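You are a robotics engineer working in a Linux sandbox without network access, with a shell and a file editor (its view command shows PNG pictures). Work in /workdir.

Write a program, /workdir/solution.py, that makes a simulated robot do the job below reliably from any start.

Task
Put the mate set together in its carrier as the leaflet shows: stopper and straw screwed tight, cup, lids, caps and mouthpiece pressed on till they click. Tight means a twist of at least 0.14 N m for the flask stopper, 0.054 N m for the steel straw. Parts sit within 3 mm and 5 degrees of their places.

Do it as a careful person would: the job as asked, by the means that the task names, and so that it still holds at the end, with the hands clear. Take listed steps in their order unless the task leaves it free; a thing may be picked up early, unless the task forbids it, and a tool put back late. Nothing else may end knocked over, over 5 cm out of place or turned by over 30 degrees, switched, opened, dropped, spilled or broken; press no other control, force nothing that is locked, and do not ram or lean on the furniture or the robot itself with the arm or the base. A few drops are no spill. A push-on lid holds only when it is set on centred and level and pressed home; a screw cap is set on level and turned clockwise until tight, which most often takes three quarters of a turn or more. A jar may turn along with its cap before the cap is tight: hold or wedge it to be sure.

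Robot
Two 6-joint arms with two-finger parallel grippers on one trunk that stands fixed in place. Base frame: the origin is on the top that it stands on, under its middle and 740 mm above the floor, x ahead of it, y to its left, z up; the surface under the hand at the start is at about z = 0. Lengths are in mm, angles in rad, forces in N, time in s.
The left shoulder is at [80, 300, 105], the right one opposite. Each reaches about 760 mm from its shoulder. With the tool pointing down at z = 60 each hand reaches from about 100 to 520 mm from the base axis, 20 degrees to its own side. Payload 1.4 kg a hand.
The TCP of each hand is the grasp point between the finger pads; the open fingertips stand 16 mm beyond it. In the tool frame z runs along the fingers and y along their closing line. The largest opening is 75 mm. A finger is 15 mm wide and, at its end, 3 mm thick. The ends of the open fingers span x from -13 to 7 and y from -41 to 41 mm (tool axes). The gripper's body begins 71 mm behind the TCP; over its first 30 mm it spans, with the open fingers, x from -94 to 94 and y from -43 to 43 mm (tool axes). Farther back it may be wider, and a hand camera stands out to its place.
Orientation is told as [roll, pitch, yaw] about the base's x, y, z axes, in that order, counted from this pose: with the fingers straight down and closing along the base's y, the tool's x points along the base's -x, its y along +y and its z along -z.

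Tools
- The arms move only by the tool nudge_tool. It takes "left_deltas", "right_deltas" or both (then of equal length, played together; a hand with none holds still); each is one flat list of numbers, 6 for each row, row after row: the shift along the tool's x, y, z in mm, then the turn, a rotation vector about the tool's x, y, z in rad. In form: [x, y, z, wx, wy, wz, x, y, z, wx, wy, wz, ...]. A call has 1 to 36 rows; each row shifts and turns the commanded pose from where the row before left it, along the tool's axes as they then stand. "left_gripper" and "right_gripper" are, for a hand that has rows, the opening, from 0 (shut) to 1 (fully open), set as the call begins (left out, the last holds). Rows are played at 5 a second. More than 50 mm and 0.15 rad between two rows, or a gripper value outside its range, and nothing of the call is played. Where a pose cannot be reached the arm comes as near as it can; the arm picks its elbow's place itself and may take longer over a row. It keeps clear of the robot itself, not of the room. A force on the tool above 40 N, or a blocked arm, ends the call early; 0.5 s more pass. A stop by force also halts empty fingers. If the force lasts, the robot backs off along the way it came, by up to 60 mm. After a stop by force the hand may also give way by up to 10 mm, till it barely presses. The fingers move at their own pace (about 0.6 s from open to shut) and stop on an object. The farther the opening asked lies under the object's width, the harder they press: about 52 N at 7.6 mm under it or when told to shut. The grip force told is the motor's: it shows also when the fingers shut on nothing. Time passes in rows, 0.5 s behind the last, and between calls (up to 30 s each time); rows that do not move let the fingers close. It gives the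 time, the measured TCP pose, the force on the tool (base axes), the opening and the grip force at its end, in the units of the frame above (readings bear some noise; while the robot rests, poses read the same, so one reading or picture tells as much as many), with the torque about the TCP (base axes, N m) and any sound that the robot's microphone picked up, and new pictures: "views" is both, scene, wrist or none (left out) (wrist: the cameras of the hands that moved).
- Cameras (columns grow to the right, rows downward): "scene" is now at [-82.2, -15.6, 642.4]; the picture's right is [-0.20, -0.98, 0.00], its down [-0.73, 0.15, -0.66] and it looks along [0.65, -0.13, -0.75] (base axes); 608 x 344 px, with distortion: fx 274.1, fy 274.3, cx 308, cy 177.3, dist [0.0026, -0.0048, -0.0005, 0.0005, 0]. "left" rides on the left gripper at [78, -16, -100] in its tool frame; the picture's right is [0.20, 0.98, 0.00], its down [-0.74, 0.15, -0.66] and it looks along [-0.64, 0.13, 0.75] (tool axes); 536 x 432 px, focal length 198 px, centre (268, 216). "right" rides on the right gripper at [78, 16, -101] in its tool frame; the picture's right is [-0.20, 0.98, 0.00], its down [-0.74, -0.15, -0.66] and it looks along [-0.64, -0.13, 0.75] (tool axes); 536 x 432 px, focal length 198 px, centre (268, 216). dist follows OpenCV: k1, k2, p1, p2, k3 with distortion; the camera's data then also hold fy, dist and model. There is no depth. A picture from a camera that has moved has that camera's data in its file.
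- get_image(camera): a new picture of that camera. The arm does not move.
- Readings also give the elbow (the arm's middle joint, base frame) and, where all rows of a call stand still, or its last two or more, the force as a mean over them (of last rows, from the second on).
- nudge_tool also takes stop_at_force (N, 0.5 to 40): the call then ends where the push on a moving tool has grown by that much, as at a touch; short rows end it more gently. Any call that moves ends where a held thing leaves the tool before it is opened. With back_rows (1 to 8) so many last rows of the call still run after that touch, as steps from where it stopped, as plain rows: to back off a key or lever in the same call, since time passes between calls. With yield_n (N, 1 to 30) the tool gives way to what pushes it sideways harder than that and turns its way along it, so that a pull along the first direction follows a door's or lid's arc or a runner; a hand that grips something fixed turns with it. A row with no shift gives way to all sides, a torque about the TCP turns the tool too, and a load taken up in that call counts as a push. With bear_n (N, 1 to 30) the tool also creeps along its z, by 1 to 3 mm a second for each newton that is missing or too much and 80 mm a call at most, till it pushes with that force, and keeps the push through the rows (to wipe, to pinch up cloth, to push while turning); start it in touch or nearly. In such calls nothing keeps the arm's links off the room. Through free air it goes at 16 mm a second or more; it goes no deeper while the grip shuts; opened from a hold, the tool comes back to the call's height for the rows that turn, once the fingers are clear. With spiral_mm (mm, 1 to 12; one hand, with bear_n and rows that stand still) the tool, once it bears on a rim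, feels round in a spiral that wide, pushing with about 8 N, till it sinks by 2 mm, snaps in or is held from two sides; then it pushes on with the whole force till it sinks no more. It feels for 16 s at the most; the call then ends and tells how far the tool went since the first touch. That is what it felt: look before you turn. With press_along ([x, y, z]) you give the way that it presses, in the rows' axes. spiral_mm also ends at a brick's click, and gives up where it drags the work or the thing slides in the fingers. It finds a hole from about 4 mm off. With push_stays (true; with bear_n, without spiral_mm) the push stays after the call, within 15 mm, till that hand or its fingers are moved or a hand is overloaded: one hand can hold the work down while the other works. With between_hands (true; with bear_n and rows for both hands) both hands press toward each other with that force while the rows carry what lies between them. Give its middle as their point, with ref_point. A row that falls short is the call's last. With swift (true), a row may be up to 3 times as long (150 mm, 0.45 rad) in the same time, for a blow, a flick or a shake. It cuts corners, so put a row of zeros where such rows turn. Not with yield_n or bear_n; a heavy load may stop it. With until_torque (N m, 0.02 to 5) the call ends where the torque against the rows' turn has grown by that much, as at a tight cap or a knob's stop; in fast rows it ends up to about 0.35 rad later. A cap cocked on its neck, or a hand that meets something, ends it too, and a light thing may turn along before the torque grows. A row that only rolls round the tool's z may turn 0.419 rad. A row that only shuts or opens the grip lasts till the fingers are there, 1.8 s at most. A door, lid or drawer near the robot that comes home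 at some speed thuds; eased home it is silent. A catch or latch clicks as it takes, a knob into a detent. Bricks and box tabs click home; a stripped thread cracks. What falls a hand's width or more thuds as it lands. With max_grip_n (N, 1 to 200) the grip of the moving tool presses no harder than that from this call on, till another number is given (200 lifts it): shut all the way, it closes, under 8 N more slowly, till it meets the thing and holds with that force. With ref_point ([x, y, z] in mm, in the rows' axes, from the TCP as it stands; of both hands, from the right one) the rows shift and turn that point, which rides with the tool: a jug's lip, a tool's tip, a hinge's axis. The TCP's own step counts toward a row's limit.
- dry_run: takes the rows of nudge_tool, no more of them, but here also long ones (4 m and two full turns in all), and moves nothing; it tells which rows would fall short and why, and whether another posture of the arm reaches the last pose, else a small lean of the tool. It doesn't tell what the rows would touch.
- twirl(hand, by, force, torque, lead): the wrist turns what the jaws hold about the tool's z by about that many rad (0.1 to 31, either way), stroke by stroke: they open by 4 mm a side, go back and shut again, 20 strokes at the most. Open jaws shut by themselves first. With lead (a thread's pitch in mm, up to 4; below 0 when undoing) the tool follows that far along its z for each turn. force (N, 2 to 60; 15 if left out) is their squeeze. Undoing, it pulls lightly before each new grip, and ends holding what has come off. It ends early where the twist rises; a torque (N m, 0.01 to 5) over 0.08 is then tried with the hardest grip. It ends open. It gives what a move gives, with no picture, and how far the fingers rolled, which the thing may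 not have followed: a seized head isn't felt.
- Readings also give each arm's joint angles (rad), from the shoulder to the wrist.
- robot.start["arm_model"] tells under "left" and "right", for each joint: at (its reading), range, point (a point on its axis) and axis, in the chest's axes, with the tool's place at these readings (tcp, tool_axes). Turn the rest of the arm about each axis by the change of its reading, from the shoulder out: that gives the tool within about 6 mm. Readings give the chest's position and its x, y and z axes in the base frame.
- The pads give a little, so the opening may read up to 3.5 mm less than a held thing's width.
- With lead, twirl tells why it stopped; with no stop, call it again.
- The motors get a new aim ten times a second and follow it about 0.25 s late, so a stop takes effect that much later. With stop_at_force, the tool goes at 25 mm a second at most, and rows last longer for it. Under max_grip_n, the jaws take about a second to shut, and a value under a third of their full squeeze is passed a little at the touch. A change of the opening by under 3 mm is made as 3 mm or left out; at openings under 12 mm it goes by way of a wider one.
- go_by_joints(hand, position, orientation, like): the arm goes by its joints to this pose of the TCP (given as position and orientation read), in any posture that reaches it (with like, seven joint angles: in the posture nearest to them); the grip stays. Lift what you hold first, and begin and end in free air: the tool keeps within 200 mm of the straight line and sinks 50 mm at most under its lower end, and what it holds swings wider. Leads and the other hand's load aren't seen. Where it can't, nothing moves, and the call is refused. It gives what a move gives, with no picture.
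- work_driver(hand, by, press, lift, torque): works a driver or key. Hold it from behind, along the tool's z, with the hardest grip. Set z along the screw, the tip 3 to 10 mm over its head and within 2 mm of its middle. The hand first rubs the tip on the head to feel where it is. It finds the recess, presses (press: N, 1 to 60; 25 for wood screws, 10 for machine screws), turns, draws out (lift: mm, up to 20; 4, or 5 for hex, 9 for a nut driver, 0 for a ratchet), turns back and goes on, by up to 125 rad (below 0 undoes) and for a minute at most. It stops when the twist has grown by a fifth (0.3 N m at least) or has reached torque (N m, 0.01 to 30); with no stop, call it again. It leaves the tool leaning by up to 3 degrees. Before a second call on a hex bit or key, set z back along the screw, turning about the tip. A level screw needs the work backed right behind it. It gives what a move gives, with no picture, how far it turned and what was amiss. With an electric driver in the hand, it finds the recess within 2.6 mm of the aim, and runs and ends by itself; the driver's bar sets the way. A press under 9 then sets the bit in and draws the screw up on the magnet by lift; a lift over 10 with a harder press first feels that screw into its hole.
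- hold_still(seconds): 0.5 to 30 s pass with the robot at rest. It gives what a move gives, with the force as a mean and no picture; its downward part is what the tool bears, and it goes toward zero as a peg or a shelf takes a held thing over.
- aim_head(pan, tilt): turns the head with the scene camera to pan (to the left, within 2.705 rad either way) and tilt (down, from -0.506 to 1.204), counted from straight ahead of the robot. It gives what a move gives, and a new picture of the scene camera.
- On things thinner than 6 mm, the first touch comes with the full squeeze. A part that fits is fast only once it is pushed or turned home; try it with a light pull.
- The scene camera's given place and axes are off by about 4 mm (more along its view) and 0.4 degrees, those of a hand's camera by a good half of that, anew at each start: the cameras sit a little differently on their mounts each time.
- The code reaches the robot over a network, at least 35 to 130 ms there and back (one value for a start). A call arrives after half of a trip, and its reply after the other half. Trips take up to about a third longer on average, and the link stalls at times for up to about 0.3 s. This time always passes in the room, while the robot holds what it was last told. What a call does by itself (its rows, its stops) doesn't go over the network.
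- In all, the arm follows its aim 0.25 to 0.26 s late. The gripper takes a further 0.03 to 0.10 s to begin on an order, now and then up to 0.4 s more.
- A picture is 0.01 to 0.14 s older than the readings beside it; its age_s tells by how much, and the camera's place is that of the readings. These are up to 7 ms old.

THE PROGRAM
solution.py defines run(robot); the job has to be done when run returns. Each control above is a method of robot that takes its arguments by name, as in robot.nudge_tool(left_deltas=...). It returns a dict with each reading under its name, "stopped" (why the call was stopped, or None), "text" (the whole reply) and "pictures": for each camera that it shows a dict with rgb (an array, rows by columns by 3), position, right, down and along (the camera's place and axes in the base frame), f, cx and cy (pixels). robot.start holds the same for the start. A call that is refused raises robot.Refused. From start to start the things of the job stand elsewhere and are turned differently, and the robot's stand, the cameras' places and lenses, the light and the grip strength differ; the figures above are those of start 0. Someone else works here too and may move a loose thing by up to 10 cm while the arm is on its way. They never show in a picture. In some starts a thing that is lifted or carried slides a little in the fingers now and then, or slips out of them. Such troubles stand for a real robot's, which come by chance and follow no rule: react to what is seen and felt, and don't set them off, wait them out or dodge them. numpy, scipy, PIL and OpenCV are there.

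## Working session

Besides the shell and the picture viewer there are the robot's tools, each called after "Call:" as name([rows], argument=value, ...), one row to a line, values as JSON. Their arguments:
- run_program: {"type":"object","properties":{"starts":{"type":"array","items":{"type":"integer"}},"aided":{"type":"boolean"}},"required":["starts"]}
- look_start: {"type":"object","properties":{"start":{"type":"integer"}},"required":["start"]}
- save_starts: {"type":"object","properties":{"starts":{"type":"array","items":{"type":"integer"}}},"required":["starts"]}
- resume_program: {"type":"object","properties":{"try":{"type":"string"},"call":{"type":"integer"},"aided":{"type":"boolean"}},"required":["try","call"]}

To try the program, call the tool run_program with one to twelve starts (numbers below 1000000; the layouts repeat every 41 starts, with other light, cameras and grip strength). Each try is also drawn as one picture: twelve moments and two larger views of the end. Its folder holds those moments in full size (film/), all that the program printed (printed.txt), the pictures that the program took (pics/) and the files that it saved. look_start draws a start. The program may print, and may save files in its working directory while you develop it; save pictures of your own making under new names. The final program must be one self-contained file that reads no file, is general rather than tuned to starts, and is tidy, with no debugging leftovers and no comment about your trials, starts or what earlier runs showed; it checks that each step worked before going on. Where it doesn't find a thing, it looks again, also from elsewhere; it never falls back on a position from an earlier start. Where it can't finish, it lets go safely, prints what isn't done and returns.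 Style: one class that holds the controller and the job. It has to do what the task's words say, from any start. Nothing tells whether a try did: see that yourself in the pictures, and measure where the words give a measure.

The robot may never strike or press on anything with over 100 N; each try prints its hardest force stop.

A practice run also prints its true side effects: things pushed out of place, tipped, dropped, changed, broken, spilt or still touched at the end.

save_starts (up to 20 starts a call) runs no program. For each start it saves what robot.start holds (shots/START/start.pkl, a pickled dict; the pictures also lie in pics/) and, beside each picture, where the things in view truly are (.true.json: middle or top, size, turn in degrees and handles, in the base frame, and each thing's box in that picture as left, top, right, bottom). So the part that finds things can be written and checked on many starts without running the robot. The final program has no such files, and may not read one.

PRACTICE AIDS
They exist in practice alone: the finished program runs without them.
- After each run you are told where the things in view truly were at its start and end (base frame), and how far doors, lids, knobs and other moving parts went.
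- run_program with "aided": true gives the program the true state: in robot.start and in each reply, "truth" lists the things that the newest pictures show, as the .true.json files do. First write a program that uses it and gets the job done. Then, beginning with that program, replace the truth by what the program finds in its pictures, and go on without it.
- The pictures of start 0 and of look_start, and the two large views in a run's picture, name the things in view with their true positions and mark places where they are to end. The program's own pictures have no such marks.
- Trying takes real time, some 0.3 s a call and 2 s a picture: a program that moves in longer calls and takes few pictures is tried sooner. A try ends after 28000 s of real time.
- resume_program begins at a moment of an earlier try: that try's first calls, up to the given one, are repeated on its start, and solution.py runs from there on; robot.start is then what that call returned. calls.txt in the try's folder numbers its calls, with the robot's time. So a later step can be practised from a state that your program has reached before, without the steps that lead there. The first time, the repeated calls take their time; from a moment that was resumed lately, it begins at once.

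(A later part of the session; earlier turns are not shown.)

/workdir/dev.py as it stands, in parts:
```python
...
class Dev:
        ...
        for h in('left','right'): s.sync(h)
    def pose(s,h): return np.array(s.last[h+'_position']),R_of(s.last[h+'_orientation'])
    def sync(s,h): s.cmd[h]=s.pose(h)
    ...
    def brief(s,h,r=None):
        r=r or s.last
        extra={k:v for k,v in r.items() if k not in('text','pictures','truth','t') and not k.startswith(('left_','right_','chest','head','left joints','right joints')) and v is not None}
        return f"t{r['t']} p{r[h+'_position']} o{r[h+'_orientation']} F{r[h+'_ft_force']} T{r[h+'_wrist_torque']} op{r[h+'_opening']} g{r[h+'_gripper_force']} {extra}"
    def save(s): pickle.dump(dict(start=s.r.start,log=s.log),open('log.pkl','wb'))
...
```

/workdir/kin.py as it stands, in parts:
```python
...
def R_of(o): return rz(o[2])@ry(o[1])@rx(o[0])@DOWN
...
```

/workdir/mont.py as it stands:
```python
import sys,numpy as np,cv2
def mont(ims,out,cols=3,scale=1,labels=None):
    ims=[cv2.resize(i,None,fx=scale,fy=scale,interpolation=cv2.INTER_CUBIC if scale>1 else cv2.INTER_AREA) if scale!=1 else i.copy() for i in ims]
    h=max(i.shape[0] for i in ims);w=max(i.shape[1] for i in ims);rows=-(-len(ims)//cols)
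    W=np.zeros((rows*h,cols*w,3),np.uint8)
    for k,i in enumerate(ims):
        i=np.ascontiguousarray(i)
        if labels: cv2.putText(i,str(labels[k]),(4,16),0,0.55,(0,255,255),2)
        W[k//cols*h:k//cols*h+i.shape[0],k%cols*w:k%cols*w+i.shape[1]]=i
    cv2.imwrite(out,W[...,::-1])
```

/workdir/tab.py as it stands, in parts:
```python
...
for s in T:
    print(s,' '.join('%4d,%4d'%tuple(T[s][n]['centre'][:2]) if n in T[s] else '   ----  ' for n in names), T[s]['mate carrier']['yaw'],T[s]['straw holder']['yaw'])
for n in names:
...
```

View /workdir/v/a.png

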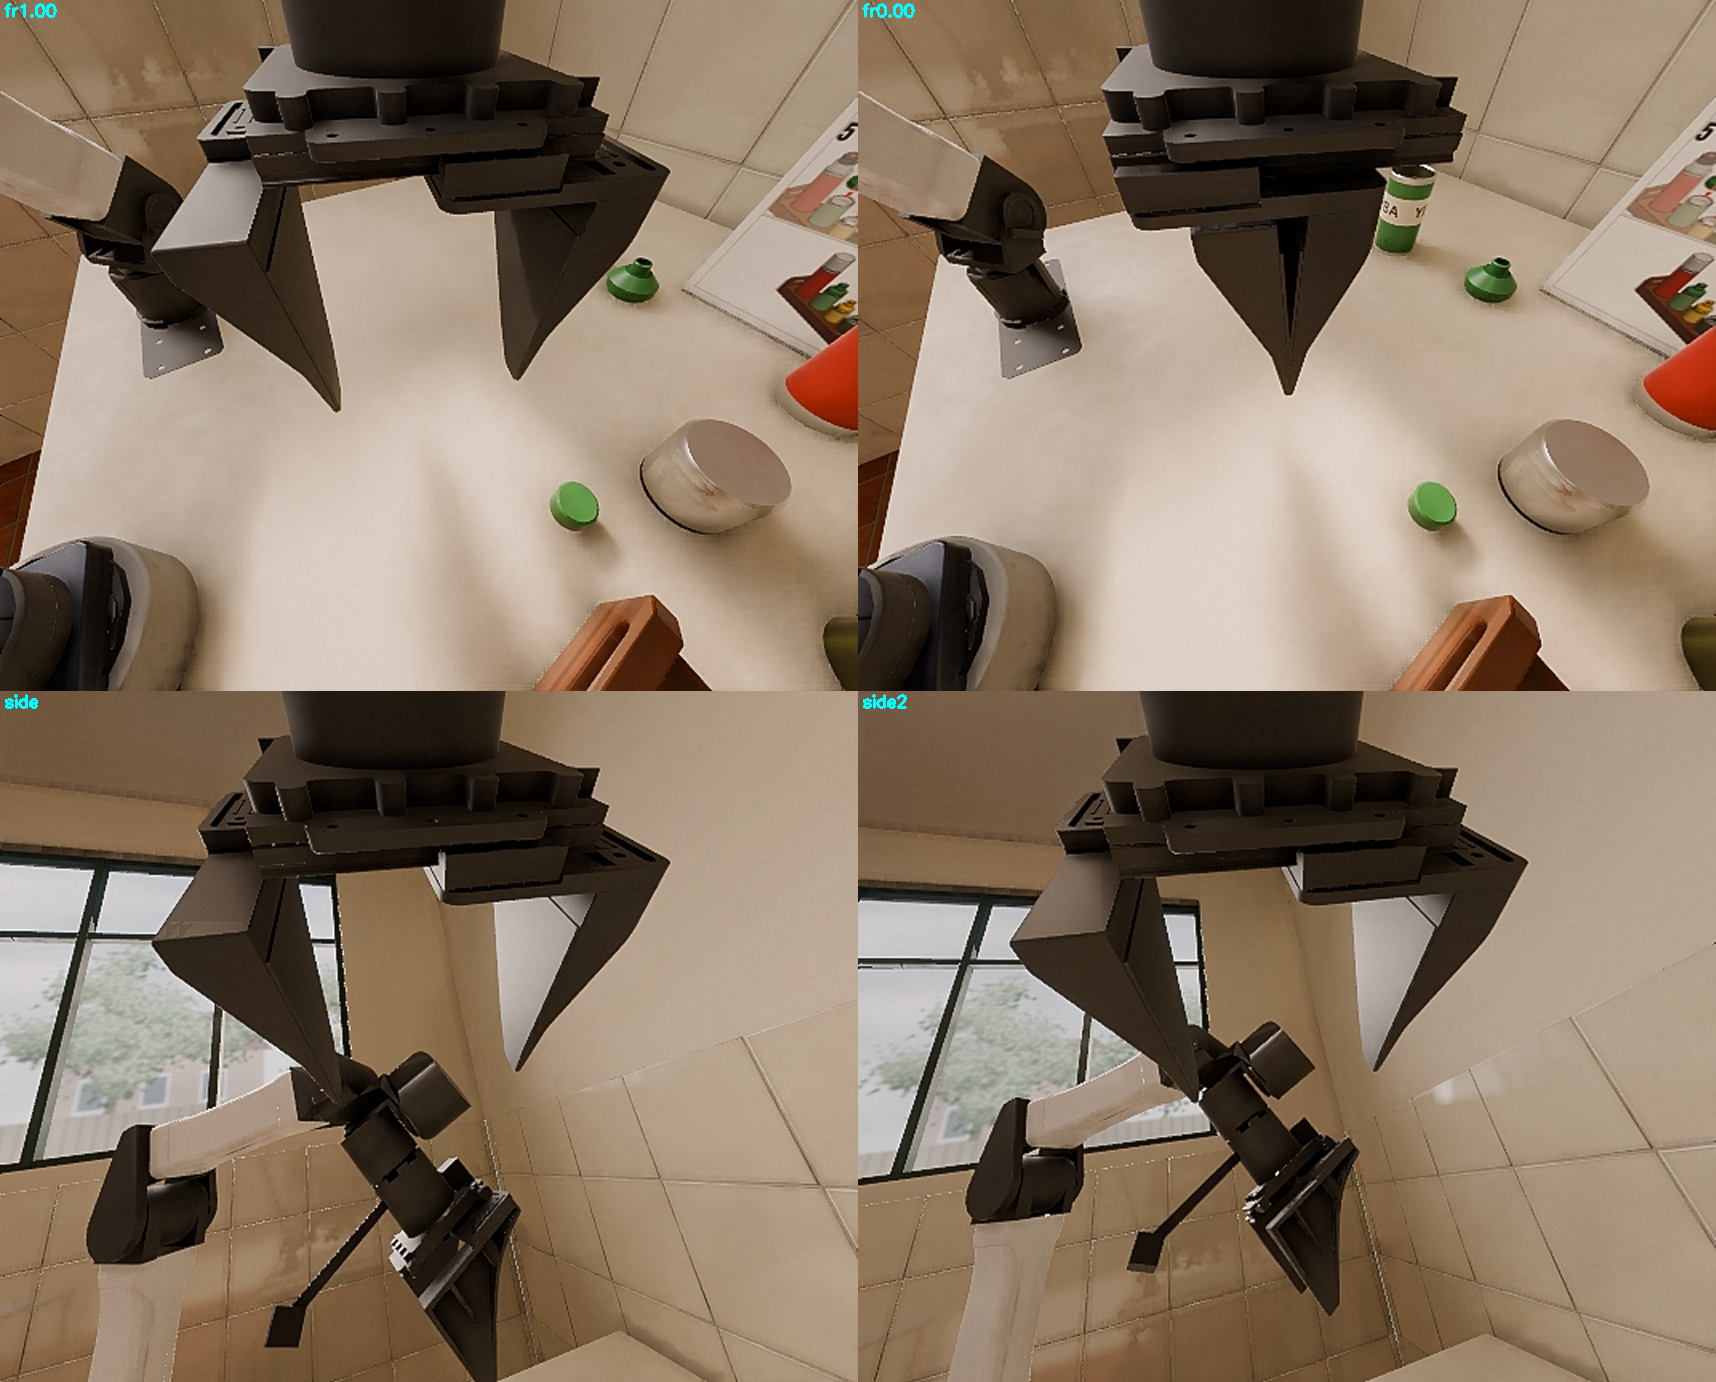

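```bash
cd /workdir; cat > vis.py <<'E'
import numpy as np,cv2
from kin import *
class Cam:
    def __init__(s,pic):
        s.rgb=pic['rgb'];s.p=np.array(pic['position'],float);M=np.array([pic['right'],pic['down'],pic['along']],float).T
        u,_,v=np.linalg.svd(M);s.R=u@v;s.f=np.array([pic['f'],pic.get('fy',pic['f'])]);s.c=np.array([pic['cx'],pic['cy']],float)-.5;s.dist=pic.get('dist')
    def proj(s,X,p=None,R=None):
        Y=(np.asarray(X,float)-(s.p if p is None else p))@(s.R if R is None else R);n=Y[...,:2]/np.maximum(Y[...,2:],1e-3)
        if s.dist is not None:
            k1,k2,p1,p2,_=s.dist;x,y=n[...,0],n[...,1];r=np.minimum(x*x+y*y,4);g=1+k1*r+k2*r*r
            n=np.stack([x*g+2*p1*x*y+p2*(r+2*x*x),y*g+p1*(r+2*y*y)+2*p2*x*y],-1)
        return n*s.f+s.c
    def ray(s,uv):
        n=(np.asarray(uv,float)-s.c)/s.f;return np.concatenate([n,np.ones_like(n[...,:1])],-1)@s.R.T
E
python3 - <<'E'
import pickle
from vis import *
from mont import *
np.set_printoptions(precision=3,suppress=True,linewidth=200)
L=pickle.load(open('runs/007_start23/log.pkl','rb'))['log']
E={e['tag']:e for e in L if e['r'].get('pictures')}
for t in ['fr1.00','fl1.00','side']:
    e=E[t];h=e['hand'];c=Cam(e['r']['pictures'][h]);p=np.array(e['r'][h+'_position']);R=R_of(e['r'][h+'_orientation'])
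    print(h,R.T@(c.p-p),'\n',(R.T@c.R).T)
ims=[]
for t in ['fr1.00','fr0.00','fl1.00','fl0.00']:
    e=E[t];im=e['r']['pictures'][e['hand']]['rgb'];print(e['r'][e['hand']+'_opening'])
    im=(255*(im/255.)**.6).astype(np.uint8)[160:432,90:450];im=cv2.resize(im,None,fx=2.6,fy=2.6,interpolation=cv2.INTER_CUBIC)
    for x in range(100,450,20): cv2.line(im,(int((x+.5-90)*2.6),0),(int((x+.5-90)*2.6),999),(0,160,255),1) if x%100==0 else None;cv2.putText(im,str(x),(int((x-90)*2.6)-10,12),0,.4,(255,0,0),1)
    for y in range(180,432,20): cv2.putText(im,str(y),(0,int((y-160)*2.6)+5),0,.4,(255,0,0),1)
    ims.append(im)
mont(ims,'v/a.png',2)
E
```

```text
right [  77.515   15.831 -100.175] 
 [[-0.203  0.979  0.002]
 [-0.739 -0.151 -0.657]
 [-0.643 -0.135  0.754]]
left [  78.609  -16.45  -100.895] 
 [[ 0.203  0.979 -0.002]
 [-0.739  0.152 -0.657]
 [-0.643  0.135  0.754]]
right [ 78.272  15.563 -99.99 ] 
 [[-0.201  0.98  -0.001]
 [-0.739 -0.152 -0.657]
 [-0.643 -0.131  0.754]]
75.0
0.0
75.0
0.0
```

View /workdir/v/a.png

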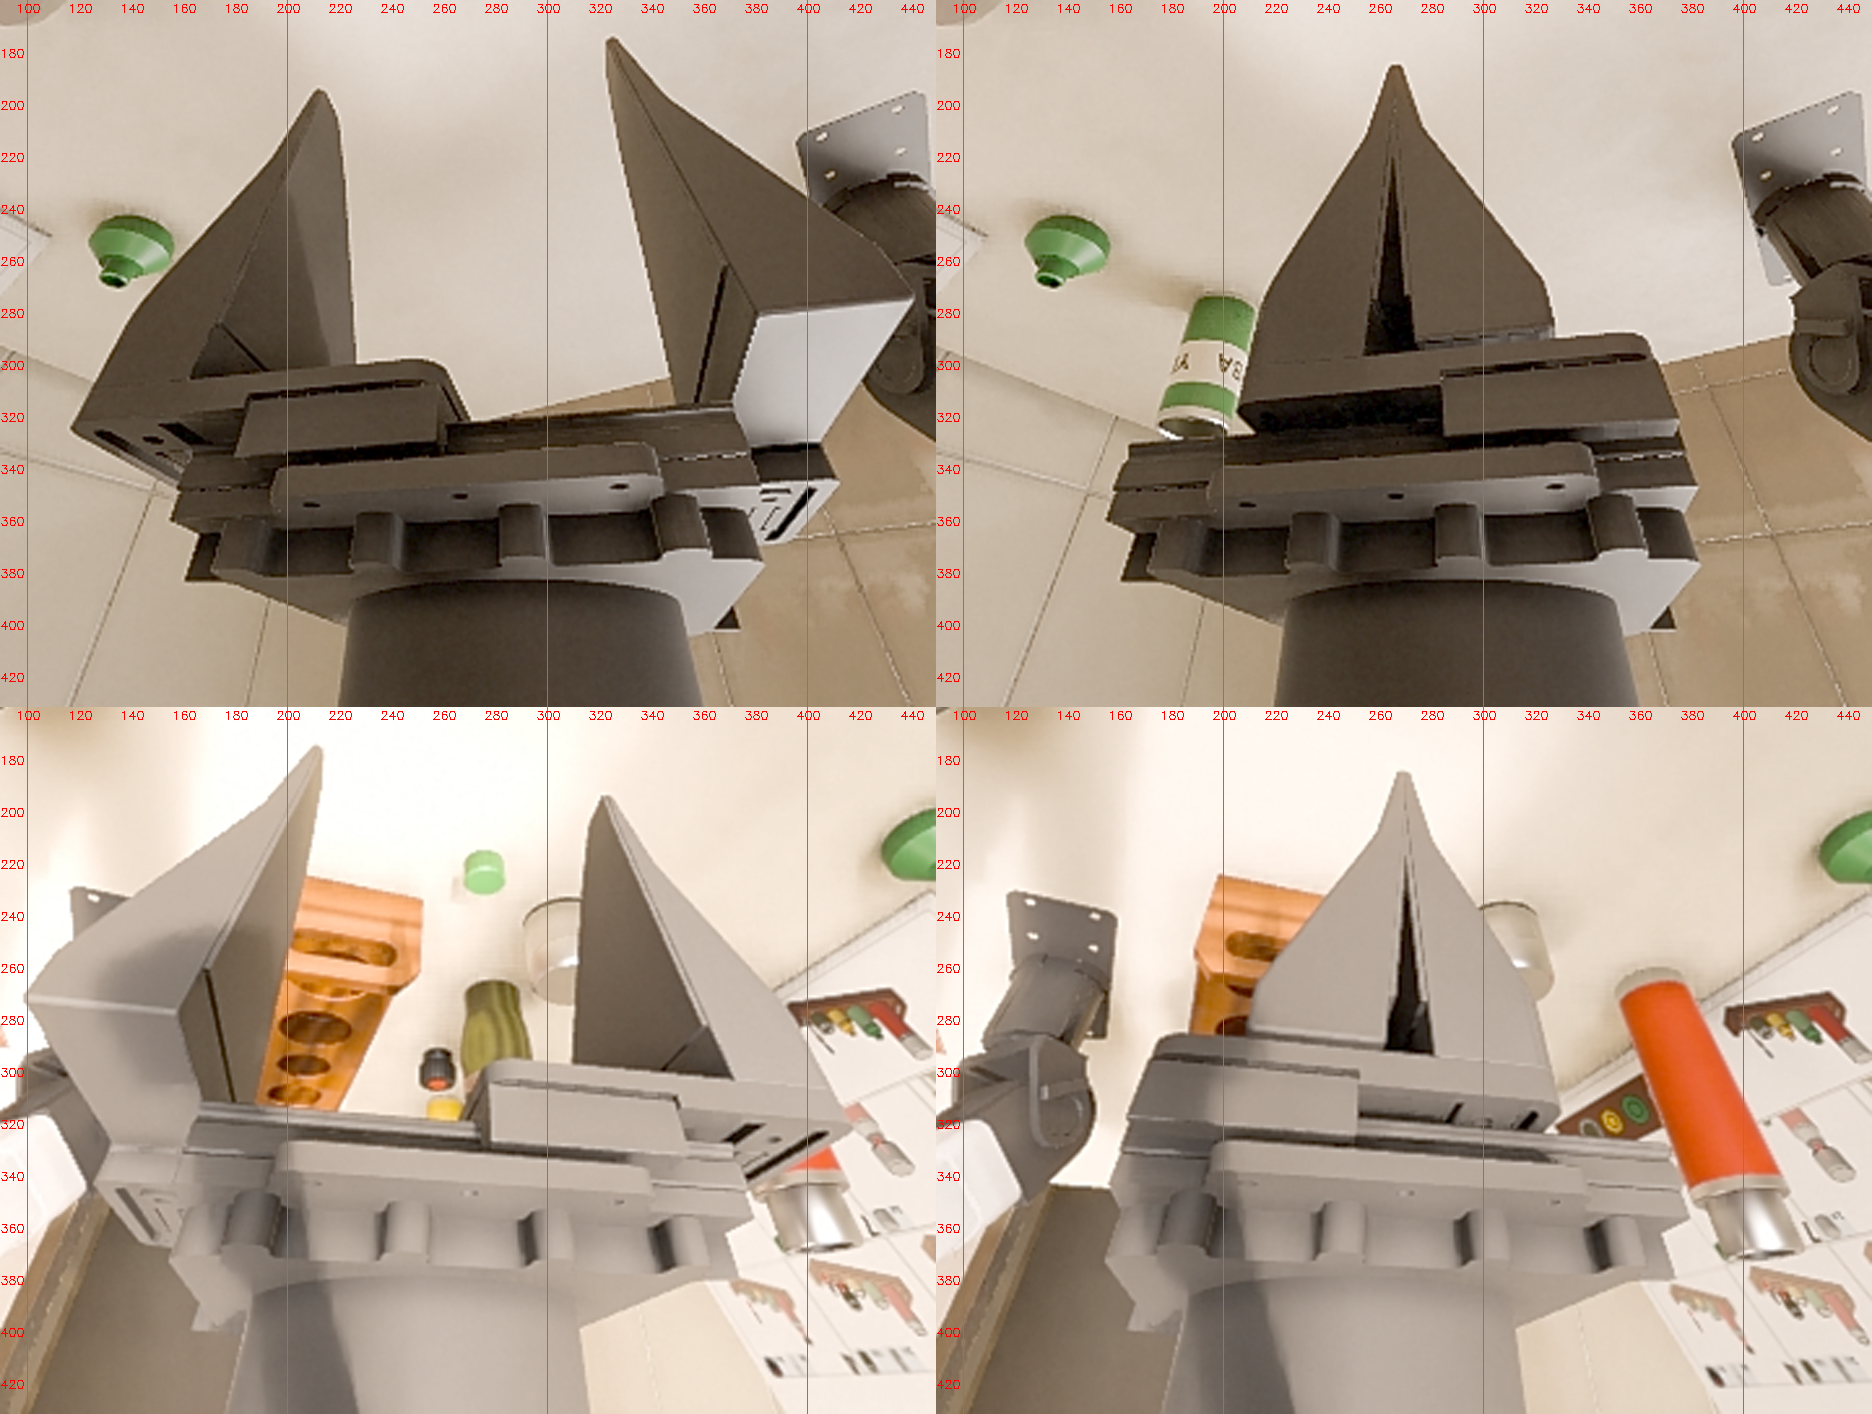

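```bash
cd /workdir; python3 - <<'E'
from vis import *
np.set_printoptions(precision=1,suppress=True,linewidth=200)
c=Cam(dict(rgb=None,position=[78,16,-100.5],right=[-.202,.979,0],down=[-.739,-.152,-.657],along=[-.643,-.133,.754],f=197.8,cx=268,cy=216))
def px(x,y): return np.array([(x%936+.5)/2.6-.5+90,(y%707+.5)/2.6-.5+160])
def tri(a,b,s):
    o=[c.p-[0,s*37.5,0],c.p];A=np.zeros((3,3));B=np.zeros(3)
    for p,u in zip(o,(a,b)):
        d=c.ray(px(*u));d/=np.linalg.norm(d);M=np.eye(3)-np.outer(d,d);A+=M;B+=M@p
    return np.linalg.solve(A,B)
for n,a,b,s in [('tip',(612,38),(1398,66),1),('knee',(665,97),(1424,126),1),('o2',(880,248),(1543,279),1),('outer',(913,297),(1553,325),1),('inner',(758,315),(1415,343),1),('in2',(725,266),(1409,297),1),
 ('tip',(319,90),(1393,66),-1),('knee',(277,153),(1370,132),-1),('o2',(132,317),(1263,300),-1),('outer',(71,428),(1237,413),-1),('slide',(438,365),(1642,336),-1),('slide2',(440,452),(1676,432),-1)]:
    print(n,tri(a,b,s))
def onplane(u,ax,v):
    d=c.ray(px(*u));return c.p+d*(v-c.p[ax])/d[ax]
for u in [(332,103),(340,140),(346,200),(356,362)]: print(onplane(u,1,-37.5))
for u in [(606,55),(683,405)]: print(onplane(u,1,37.5))
for u in [(172,520),(183,460),(735,408),(760,487),(763,560),(212,565),(272,490),(655,450)]: print(u,onplane(u,0,-18),onplane(u,0,-10))
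E
```

```text
tip [ 9.   1.6 11.4]
knee [  7.8   7.2 -13. ]
o2 [  9.4  23.9 -55.7]
outer [  9.   23.8 -63.1]
inner [  9.8   4.3 -63.9]
in2 [  8.8   3.4 -55.6]
tip [ 8.5  0.2 12.2]
knee [  7.9  -5.  -11.7]
o2 [  6.7 -22.5 -51. ]
outer [  7.5 -22.  -70. ]
slide [  7.   35.2 -64.9]
slide2 [  5.2  35.5 -76.1]
[  0.8 -37.5  16.8]
[ -8.3 -37.5  11.2]
[-19.6 -37.5  -1.8]
[-44.3 -37.5 -36.6]
[ 4.8 37.5 11.1]
[-34.7  37.5 -57.4]
(172, 520) [-18.  -55.6 -75.7] [-10.  -49.7 -77.8]
(183, 460) [-18.  -57.8 -66.2] [-10.  -51.7 -69.1]
(735, 408) [-18.   42.3 -64.9] [-10.   40.1 -67.8]
(760, 487) [-18.   41.5 -76.1] [-10.   39.4 -78.2]
(763, 560) [-18.   38.4 -84.6] [-10.   36.6 -85.9]
(212, 565) [-18.  -45.4 -82.3] [-10.  -40.3 -83.8]
(272, 490) [-18.  -37.9 -72.2] [-10.  -33.4 -74.6]
(655, 450) [-18.   27.9 -70.2] [-10.   26.9 -72.7]
```

```bash
cd /workdir; cat >> vis.py <<'E'
def unit(v): return v/np.linalg.norm(v,axis=-1,keepdims=True)
def rotv(w): return Rot.from_rotvec(w).as_matrix()
FING=[np.array([[9,0,13],[0,0,17],[-9,0,11],[-20,0,-2],[9,2,13],[0,3,17],[9,7.5,-13],[9,0,-13],[-27,4,-13],[-27,0,-13]],float),
      np.array([[9,7.5,-13],[9,0,-13],[-27,4,-13],[-27,0,-13],[10,24,-54],[10,3,-56],[10,24,-66],[10,3,-66],[-68,0,-66],[-68,24,-66],[-46,0,-37]],float)]
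def box(lo,hi): return np.array([[x,y,z] for x in(lo[0],hi[0]) for y in(lo[1],hi[1]) for z in(lo[2],hi[2])],float)
def hand_hulls(hand,op):
    H=[f*[1,s,1]+[0,s*op/2,0] for f in FING for s in(1,-1)]
    H+=[box([-78,-52,-88],[-10,44,-65]),box([-40,-24-op/2,-77],[8,36-op/2,-64]),box([-80,-36+op/2,-77],[-40,24+op/2,-64]),box([-75,-36,-166],[-12,32,-86])]
    return [x*[1,-1 if hand=='left' else 1,1] for x in H]
def hull_mask(cam,hulls,grow=2,p=None,R=None):
    m=np.zeros(cam.rgb.shape[:2],np.uint8)
    for X in hulls: cv2.fillConvexPoly(m,cv2.convexHull(np.round(np.clip(cam.proj(X,p,R),-2000,2000)*16).astype(np.int32)),1,shift=4)
    return cv2.dilate(m,np.ones((2*grow+1,)*2,np.uint8))
MOUNT={h:(np.array([78,16*s,-100.5]),(lambda u,_,v:u@v)(*np.linalg.svd(np.array([[-.202*s,.979,0],[-.739,-.152*s,-.657],[-.643,-.133*s,.754]]).T))) for h,s in(('left',-1),('right',1))}
def own_mask(cam,h,op,grow=3): return hull_mask(cam,hand_hulls(h,op),grow,*MOUNT[h])
def seg(a,b,n):
    t=(np.arange(n)+.5)[:,None]/n;a,b=np.array(a,float),np.array(b,float);return a+t*(b-a),np.tile(unit(b-a),(n,1))
def ring(c,r,n):
    a=np.arange(n)*2*np.pi/n;e=np.c_[np.cos(a),np.sin(a),0*a];return c+r*e,np.c_[-e[:,1],e[:,0],0*a]
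def hits_box(o,X,lo,hi):
    d=X-o
    with np.errstate(all='ignore'):
        a=(np.array(lo)-o)/d;b=(np.array(hi)-o)/d
    t0=np.minimum(a,b).max(1);t1=np.maximum(a,b).min(1);return (t0<t1)&(t0<1)&(t1>0)
def profiles(img,uv,n,reach,step=.5):
    s=np.arange(-reach,reach+1e-6,step);t=n[:,::-1]*[1,-1];out=0
    for k in(-1,0,1):
        P=(uv[:,None]+k*t[:,None]+s[:,None]*n[:,None]).astype(np.float32);out=out+cv2.remap(img,P[...,0],P[...,1],cv2.INTER_LINEAR,borderMode=cv2.BORDER_REPLICATE)/3
    return s,out
def edge_search(img,uv,n,reach):
    s,P=profiles(img,uv,n,reach+1);g=np.linalg.norm(P[:,2:]-P[:,:-2],axis=-1);s=s[1:-1]
    k=np.clip(np.argmax(g*np.exp(-.5*(s/reach)**2),1),1,len(s)-2);i=np.arange(len(k))
    for _ in range(2): k=np.clip(k+(g[i,k+1]>g[i,k])-1*(g[i,k-1]>g[i,k]),1,len(s)-2)
    a,b,c=g[i,k-1],g[i,k],g[i,k+1]
    return s[k]+.25*np.clip((a-c)/np.minimum(a-2*b+c,-1e-6),-1,1),b
E
cat > carfit.py <<'E'
import pickle,sys
from vis import *
from mont import *
from scipy.optimize import least_squares
np.set_printoptions(precision=2,suppress=True,linewidth=200)
# L W H t top ch  x1..x4  r1..r4  sx sl sw
G0=np.array([182,48,34,12,74,12,-125,-45,25,90,31,29,24,26,142,4.5,13.])
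def carrier(g):
    L,W,H,t,Z,c=g[:6];E=[]
    for s in(1,-1):
        E+=[seg([-L+t,s*W,H],[L-t,s*W,H],40),seg([-L,s*W,0],[L,s*W,0],30),seg([s*L,-W,0],[s*L,W,0],10)]
        for x,z0 in((s*L,0),(s*(L-t),H)):
            E+=[seg([x,-W+c,Z],[x,W-c,Z],10)]
            for u in(1,-1): E+=[seg([x,u*W,z0],[x,u*W,Z-c],6),seg([x,u*W,Z-c],[x,u*(W-c),Z],3)]
        E+=[seg([g[14]+s*g[15],-g[16]+2,H],[g[14]+s*g[15],g[16]-2,H],6),seg([g[14]-g[15]+2,s*g[16],H],[g[14]+g[15]-2,s*g[16],H],2)]
    for x,r in zip(g[6:10],g[10:14]): E+=[ring([x,0,H],r,32)]
    return np.concatenate([e[0] for e in E]),np.concatenate([e[1] for e in E])
def boxes(g,m=1):
    L,W,H,t,Z,c=g[:6]
    B=[([-L+m,-W+m,m],[L-m,W-m,H-m])]
    for a,b in((-L+m,-L+t-m),(L-t+m,L-m)): B+=[([a,-W+m,m],[b,W-m,Z-c-m]),([a,-W+c+m,m],[b,W-c-m,Z-m])]
    return B
def load(run,tags=('cal',)):
    D=pickle.load(open(f'runs/{run}/log.pkl','rb'));t=[x for x in D['start']['truth'] if x['name']=='mate carrier'][0];C=rz(np.radians(t['yaw']));c=np.array(t['centre'][:2]+[0.]);V=[]
    for e in D['log']:
        if e['tag'] in tags:
            h=e['hand'];r=e['r'];cam=Cam(r['pictures'][h]);cam.h=h;cam.r=r;cam.mask=own_mask(cam,h,r[h+'_opening']);cam.C=C;cam.o=c
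            cam.tp=np.array(r[h+'_position']);cam.tR=R_of(r[h+'_orientation']);cam.p=cam.tp+cam.tR@MOUNT[h][0];cam.R=cam.tR@MOUNT[h][1]
            cam.p0,cam.R0=cam.p,cam.R;cam.img=cv2.GaussianBlur(cam.rgb.astype(np.float32),(0,0),.6);V.append(cam)
    return V
def coarse(cam,g):
    I=cam.img+8;red=np.log(I[...,0]/I[...,1]);m=np.clip((red-.3)/.15,0,1)-.5;m[cam.mask>0]=0;m=cv2.GaussianBlur(m,(0,0),1.5)[::2,::2]
    hulls=[box(*b)@cam.C.T+cam.o for b in boxes(g,0)]
    def cost(x):
        R=rotv(x[:3]/200)@cam.R;M=np.zeros(m.shape,np.uint8)
        for X in hulls:
            X=X[(X-cam.p)@R[:,2]>-1e9];cv2.fillConvexPoly(M,cv2.convexHull(np.round(np.clip(cam.proj(X,cam.p+x[3:],R),-3000,3000)*8).astype(np.int32)),1,shift=4)
        return -(m*M).sum()+.02*(x**2).sum()
    from scipy.optimize import minimize
    x=minimize(cost,np.zeros(6),method='Powell',options=dict(xtol=.05,direc=np.eye(6)*5)).x;cam.R=rotv(x[:3]/200)@cam.R;cam.p=cam.p+x[3:]
def match(cam,g,reach):
    X,T=carrier(g);o=(cam.p-cam.o)@cam.C;ok=~np.any([hits_box(o,X,*b) for b in boxes(g)],0)
    X=X@cam.C.T+cam.o;uv=cam.proj(X);t=unit(cam.proj(X+T@cam.C.T*.1)-uv+1e-9);n=t[:,::-1]*[1,-1]
    ok&=(uv>4).all(1)&(uv<[531,427]).all(1)&((X-cam.p)@cam.R[:,2]>20);i=np.flatnonzero(ok);i=i[cam.mask[uv[i,1].astype(int),uv[i,0].astype(int)]==0]
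    s,w=edge_search(cam.img,uv[i],n[i],reach);cam.m=(i,uv[i]+s[:,None]*n[i],n[i],np.clip(w/15,0,1))
def res(cam,x,X):
    i,uv,n,w=cam.m;return w*((cam.proj(X[i]@cam.C.T+cam.o,cam.p+x[3:],rotv(x[:3]/200)@cam.R)-uv)*n).sum(1)
def pose(cam,g,reach):
    match(cam,g,reach);X=carrier(g)[0];x=least_squares(lambda x:np.r_[res(cam,x,X),x*.02],np.zeros(6),loss='cauchy',f_scale=reach/5).x;cam.R=rotv(x[:3]/200)@cam.R;cam.p=cam.p+x[3:]
def joint(V,g,reach,free):
    for c in V: match(c,g,reach)
    X=carrier(g)[0];dX=[(carrier(g+np.eye(len(g))[k]*.01)[0]) for k in free];A=0;b=0
    for c in V:
        r=res(c,np.zeros(6),X);w=1/np.sqrt(1+(r/(reach/5))**2);Jc=np.array([(res(c,e*.01,X)-r)/.01 for e in np.eye(6)]).T*w[:,None];Jg=np.array([(res(c,np.zeros(6),Y)-r)/.01 for Y in dX]).T*w[:,None]
        P=np.linalg.pinv(Jc);Jg=Jg-Jc@(P@Jg);r=r*w;r=r-Jc@(P@r);A=A+Jg.T@Jg;b=b+Jg.T@r
    g=g.copy();g[free]-=1.5*np.linalg.solve(A+.1*np.eye(len(free)),b);return g
def draw(c,g,z=1):
    im=cv2.resize(c.rgb,None,fx=z,fy=z,interpolation=cv2.INTER_CUBIC)
    for u in c.proj(carrier(g)[0][c.m[0]]@c.C.T+c.o): cv2.circle(im,tuple(np.round(((u+.5)*z-.5)*16).astype(int)),12,(0,255,255),-1,cv2.LINE_AA,4)
    return im[::-1,::-1]
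if __name__=='__main__':
    V=load('006_start0')+load('006_start25');g=G0
    for c in V: coarse(c,g)
    for reach in(8,8,8,6,6,6,4,4,4,3,3,2,2,2):
        for c in V: pose(c,g,reach)
        g=joint(V,g,reach,[2,3,5,6,7,8,9,10,11,12,13,14,15,16] if reach>3 else list(range(1,17)));print(g)
    for c in V:
        r=res(c,np.zeros(6),carrier(g)[0]);c.q=np.mean(abs(r)<.6)
    print(np.array([c.q for c in V]))
    pickle.dump((g,[(c.h,c.r[c.h+'_joint angles'],c.tp,c.tR,c.p,c.R,c.q) for c in V]),open('carfit.pkl','wb'))
    mont([draw(c,g,1.2)[120:] for c in V[3::11]],'v/a.png',3)
E
time python3 carfit.py
```

```text
[ 182.     48.     35.59   10.45   74.     13.2  -125.1   -46.36   24.7    93.41   29.89   27.63   22.61   25.18  144.14    2.43   12.02]
[ 182.     48.     35.96   10.32   74.     13.48 -124.87  -46.13   24.39   92.84   30.06   28.     22.95   25.52  143.      0.79   12.14]
[ 182.     48.     36.04   10.34   74.     13.4  -124.8   -46.11   24.46   92.98   30.04   27.89   22.87   25.47  141.98   -0.15   12.09]
[ 182.     48.     35.97   10.33   74.     13.51 -124.85  -46.17   24.43   92.93   29.99   27.94   22.91   25.48  142.09    0.04   11.91]
[ 182.     48.     35.97   10.31   74.     13.54 -124.82  -46.14   24.44   92.96   30.     27.93   22.9    25.48  142.07   -0.01   11.88]
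[ 182.     48.     35.96   10.31   74.     13.54 -124.84  -46.15   24.43   92.95   30.     27.93   22.91   25.49  142.07    0.     11.85]
[ 182.     48.     35.96   10.27   74.     13.58 -124.89  -46.19   24.44   92.97   29.99   27.94   22.91   25.48  142.1    -0.     11.85]
[ 182.     48.     35.95   10.27   74.     13.59 -124.9   -46.19   24.45   92.98   29.99   27.94   22.91   25.48  142.11   -0.     11.86]
[ 182.     48.     35.95   10.27   74.     13.61 -124.87  -46.18   24.46   92.99   29.98   27.94   22.91   25.48  142.12   -0.     11.87]
[ 182.     47.66   34.32   10.77   70.97   12.58 -124.47  -46.04   24.31   92.59   29.84   27.81   22.8    25.36  141.59   -0.     11.8 ]
[ 182.     47.61   34.86   10.93   71.21   12.43 -124.4   -45.99   24.31   92.56   29.82   27.79   22.79   25.34  141.51    0.     11.79]
[ 182.     47.6    34.75   10.95   71.06   12.45 -124.4   -45.98   24.33   92.58   29.81   27.78   22.78   25.33  141.51    0.     11.79]
[ 182.     47.59   34.76   10.96   71.05   12.47 -124.39  -45.97   24.34   92.58   29.8    27.78   22.77   25.32  141.51    0.     11.78]
[ 182.     47.59   34.76   10.96   71.04   12.48 -124.39  -45.97   24.34   92.58   29.8    27.78   22.77   25.32  141.51   -0.     11.79]
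[0.89 0.9  0.88 0.8  0.87 0.8  0.8  0.84 0.88 0.81 0.57 0.86 0.81 0.88 0.88 0.71 0.89 0.75 0.46 0.43 0.86 0.85 0.85 0.89 0.9  0.87 0.88 0.95 0.76 0.9  0.94 0.86 0.86 0.85 0.88 0.92 0.9  0.62 0.88
 0.74 0.78 0.62 0.9  0.93 0.91 0.88 0.85 0.89 0.88 0.91 0.9  0.84 0.9  0.91 0.86 0.91 0.52 0.9  0.93 0.83 0.64 0.86 0.9  0.86 0.88 0.81 0.89 0.67 0.89 0.83 0.5  0.91 0.76 0.9  0.93 0.66 0.66 0.89
 0.89 0.81 0.92 0.79 0.88 0.94 0.51 0.83 0.87 0.87 0.89 0.92 0.85 0.84 0.66 0.72 0.94 0.87]
real	0m18.799s
user	0m18.440s
sys	0m0.467s
```

View /workdir/v/a.png

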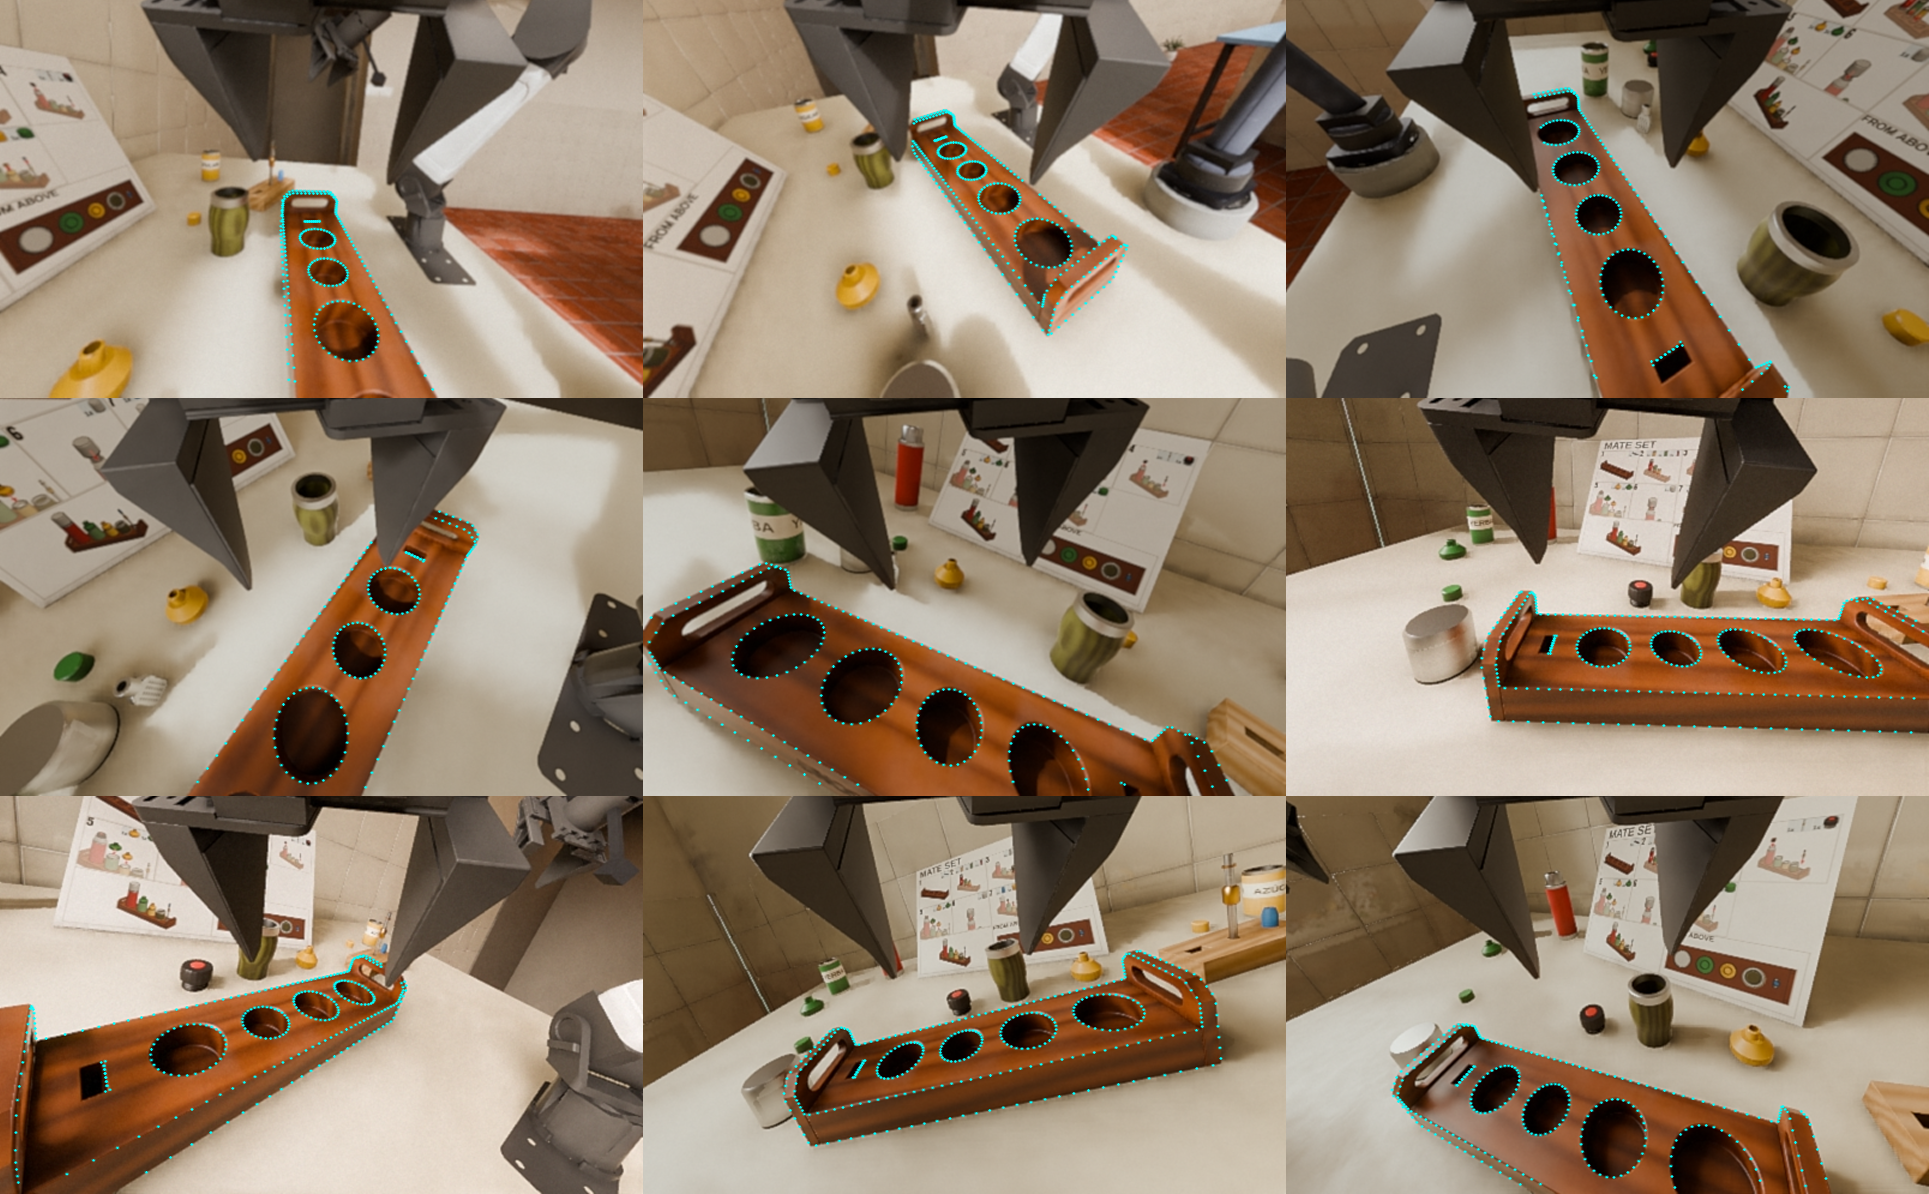

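```bash
cd /workdir; cat > errfit.py <<'E'
import pickle
from vis import *
from scipy.optimize import least_squares
np.set_printoptions(precision=2,suppress=True,linewidth=200)
g,V=pickle.load(open('carfit.pkl','rb'))
for blk in range(4):
    W=[v for v in V[24*blk:24*blk+24] if v[6]>.78];h=W[0][0];print('---',h,len(W))
    Q=[ik(h,v[2],v[3]) for v in W]
    TR=[v[5]@MOUNT[h][1].T for v in W];TP=[v[4]-R@MOUNT[h][0] for v,R in zip(W,TR)]
    for q,v,p,R in list(zip(Q,W,TP,TR))[:12 if blk<2 else 0]:
        q2=ik(h,p,R)
        print(q,'dp',p-v[2],'rot tool',np.degrees(Rot.from_matrix(v[3].T@R).as_rotvec()),'dq',np.degrees(q2-q) if q2 is not None else None)
    def res(x):
        out=[]
        for q,p,R in zip(Q,TP,TR):
            p2,R2=fk(h,q+np.radians(x[:6]));p2=p2+x[6:9]+R2@x[9:12];R2=R2@rotv(np.radians(x[12:15]))
            out.append(np.r_[p-p2,np.degrees(Rot.from_matrix(R@R2.T).as_rotvec())*3])
        return np.r_[np.ravel(out),x[6:12]*.3,x[12:15]*3]
    s=least_squares(res,np.zeros(15),loss='soft_l1');print(s.x);print('rms',s.fun[:-9].reshape(-1,6).std(0)/[1,1,1,3,3,3])
E
python3 errfit.py
```

```text
--- left 19
[-1.1   0.64  0.83  1.4   0.03 -0.42] dp [10.86 14.76 -9.71] rot tool [-2.39  3.83  1.49] dq [ 1.71  3.23 -3.53  4.79 -0.36  3.28]
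[-0.97  0.33  1.17  1.39  0.03 -0.12] dp [ 7.25 13.89 -7.5 ] rot tool [-1.14  4.13  1.59] dq [ 1.61  2.29 -1.55  3.52 -0.44  3.28]
[-1.    0.48  1.01  1.33  0.46  0.53] dp [ 10.41  13.43 -11.12] rot tool [ 1.28  3.5  -0.33] dq [ 1.84  2.67 -2.23  4.47 -0.27  3.41]
[-0.91  0.14  1.43  0.96  0.52  0.72] dp [  7.31  10.82 -15.86] rot tool [ 1.88  3.03 -0.24] dq [ 1.61  2.01 -0.49  3.28  0.19  3.33]
[-1.32  0.16  1.55  1.   -0.36 -1.02] dp [ 13.29  16.35 -14.41] rot tool [-4.27  1.79  3.36] dq [2.32 1.57 0.2  2.29 0.03 3.92]
[-1.43 -0.2   1.79  0.9  -0.56 -0.51] dp [ 14.8   15.03 -17.09] rot tool [-2.48  2.88  4.48] dq [2.96 0.26 2.51 0.09 0.82 5.04]
[-1.08  0.15  1.45  1.33  0.17 -0.03] dp [ 7.6  14.39 -7.49] rot tool [-1.32  3.98  0.93] dq [ 1.53  1.58 -0.27  2.96 -1.06  3.11]
[-1.15  0.13  1.6   0.88  0.14 -0.24] dp [ 12.    15.36 -15.17] rot tool [-2.01  3.96  1.28] dq [ 2.12  1.81 -0.14  2.92 -0.14  3.76]
[-0.98  0.36  1.08  1.43  0.24  1.13] dp [ 6.26 12.23 -9.48] rot tool [3.07 2.52 0.8 ] dq [ 1.3   1.85 -0.94  3.32 -0.77  3.01]
[-0.97  0.3   1.29  1.31  0.24  1.48] dp [ 7.14 12.72 -8.84] rot tool [3.85 1.38 0.83] dq [ 1.54  2.12 -1.48  3.75 -0.81  3.3 ]
[-1.14  0.12  1.62  0.98  0.25  0.76] dp [ 13.13  15.41 -13.09] rot tool [2.61 3.22 0.31] dq [ 2.79  1.99 -0.41  3.33  0.55  4.04]
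[-1.37  0.1   1.67  0.73 -0.22 -0.56] dp [ 15.03  15.9  -18.5 ] rot tool [-3.09  3.5   3.12] dq [2.34 1.32 0.82 2.13 0.4  4.08]
[ 0.59 -0.43  1.79  3.12 -0.56  2.33 12.45 -5.73 -2.98  0.31 -0.29 -0.53 -0.11 -0.1   0.  ]
rms [1.15 0.53 1.31 0.13 0.28 0.2 ]
--- right 20
[ 0.19 -0.62  2.09  1.43 -0.18  1.22] dp [ 1.95 -6.3  -3.22] rot tool [-0.52 -0.88  4.06] dq [-2.77 -1.31  1.37 -0.38 -0.03  1.47]
[ 0.55 -0.3   1.91  1.4  -0.11 -1.  ] dp [-1.57  0.26 -2.01] rot tool [ 0.9  -0.34  4.14] dq [-0.03 -0.63  0.9  -1.21  0.23  4.21]
[ 0.28 -0.57  2.06  1.25 -0.19 -0.56] dp [ 0.04 -0.59 -1.94] rot tool [ 0.7  -0.92  3.68] dq [-1.07 -0.87  1.04 -1.15 -0.29  2.9 ]
[ 0.65 -0.55  1.93  1.31  0.02 -0.22] dp [ 0.13 -0.87 -1.01] rot tool [ 0.27 -0.97  4.12] dq [-1.49 -0.98  0.86 -0.91 -0.6   2.78]
[ 0.33 -0.34  1.73  1.34 -0.23 -0.34] dp [ 2.56 -1.79 -0.85] rot tool [ 0.33 -0.44  4.17] dq [-1.5   0.13  0.27 -0.61 -0.43  2.89]
[ 0.76 -0.54  1.95  1.42 -0.    1.4 ] dp [ 2.04 -5.02 -1.34] rot tool [-0.7  -0.49  4.17] dq [-1.89 -1.89  1.48 -0.34 -0.2   2.38]
[ 1.    0.23  1.45  1.42  0.21 -0.36] dp [-0.3   1.13 -3.18] rot tool [-0.03 -0.94  4.35] dq [-0.52 -0.52  1.04 -1.53 -0.36  3.63]
[ 0.36 -0.23  1.87  1.29 -0.12  0.17] dp [ 3.85 -1.44 -1.92] rot tool [ 0.24 -0.38  3.93] dq [-1.21  0.22  0.35 -0.75  0.05  2.78]
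[ 0.82 -0.07  1.76  1.26  0.08  0.  ] dp [ 1.84  1.01 -1.46] rot tool [-0.01 -0.41  4.32] dq [-0.84 -0.03  0.31 -0.76 -0.15  3.46]
[ 0.63 -0.29  1.97  1.12 -0.07  0.24] dp [ 2.28 -0.59 -0.85] rot tool [ 0.13 -0.51  3.92] dq [-1.04 -0.27  0.54 -0.66 -0.09  2.98]
[ 1.04 -0.62  1.87  1.3   0.2   0.08] dp [-0.93 -1.6   0.5 ] rot tool [-0.09 -1.    4.24] dq [-1.45 -1.36  0.68 -0.58 -0.8   2.84]
[ 0.36 -0.02  1.71  1.42 -0.1   0.88] dp [ 2.09 -3.75 -3.49] rot tool [-0.25 -1.43  3.87] dq [-0.72 -1.4   1.95 -1.56  0.94  3.25]
[ 0.17  0.18 -1.71  0.87  0.25  4.27 -1.81 -3.85 -8.45 -3.08 -2.44  0.71 -0.04 -0.16  0.02]
rms [ 1.95  5.14 13.49  1.64  1.27  0.15]
--- left 20
[-0.06  0.95  1.26  0.98  0.94 -0.85  9.15  5.36 -0.63 -3.15 -1.35 -1.36  0.05 -0.19  0.01]
rms [0.91 0.49 1.14 0.17 0.37 0.27]
--- right 18
[-0.87  0.1   0.82  1.01 -1.38 -1.2   4.63 -0.32 -2.64  1.89 -0.14  0.7   0.19 -0.35  0.  ]
rms [1.32 0.67 0.94 0.23 0.55 0.19]
```

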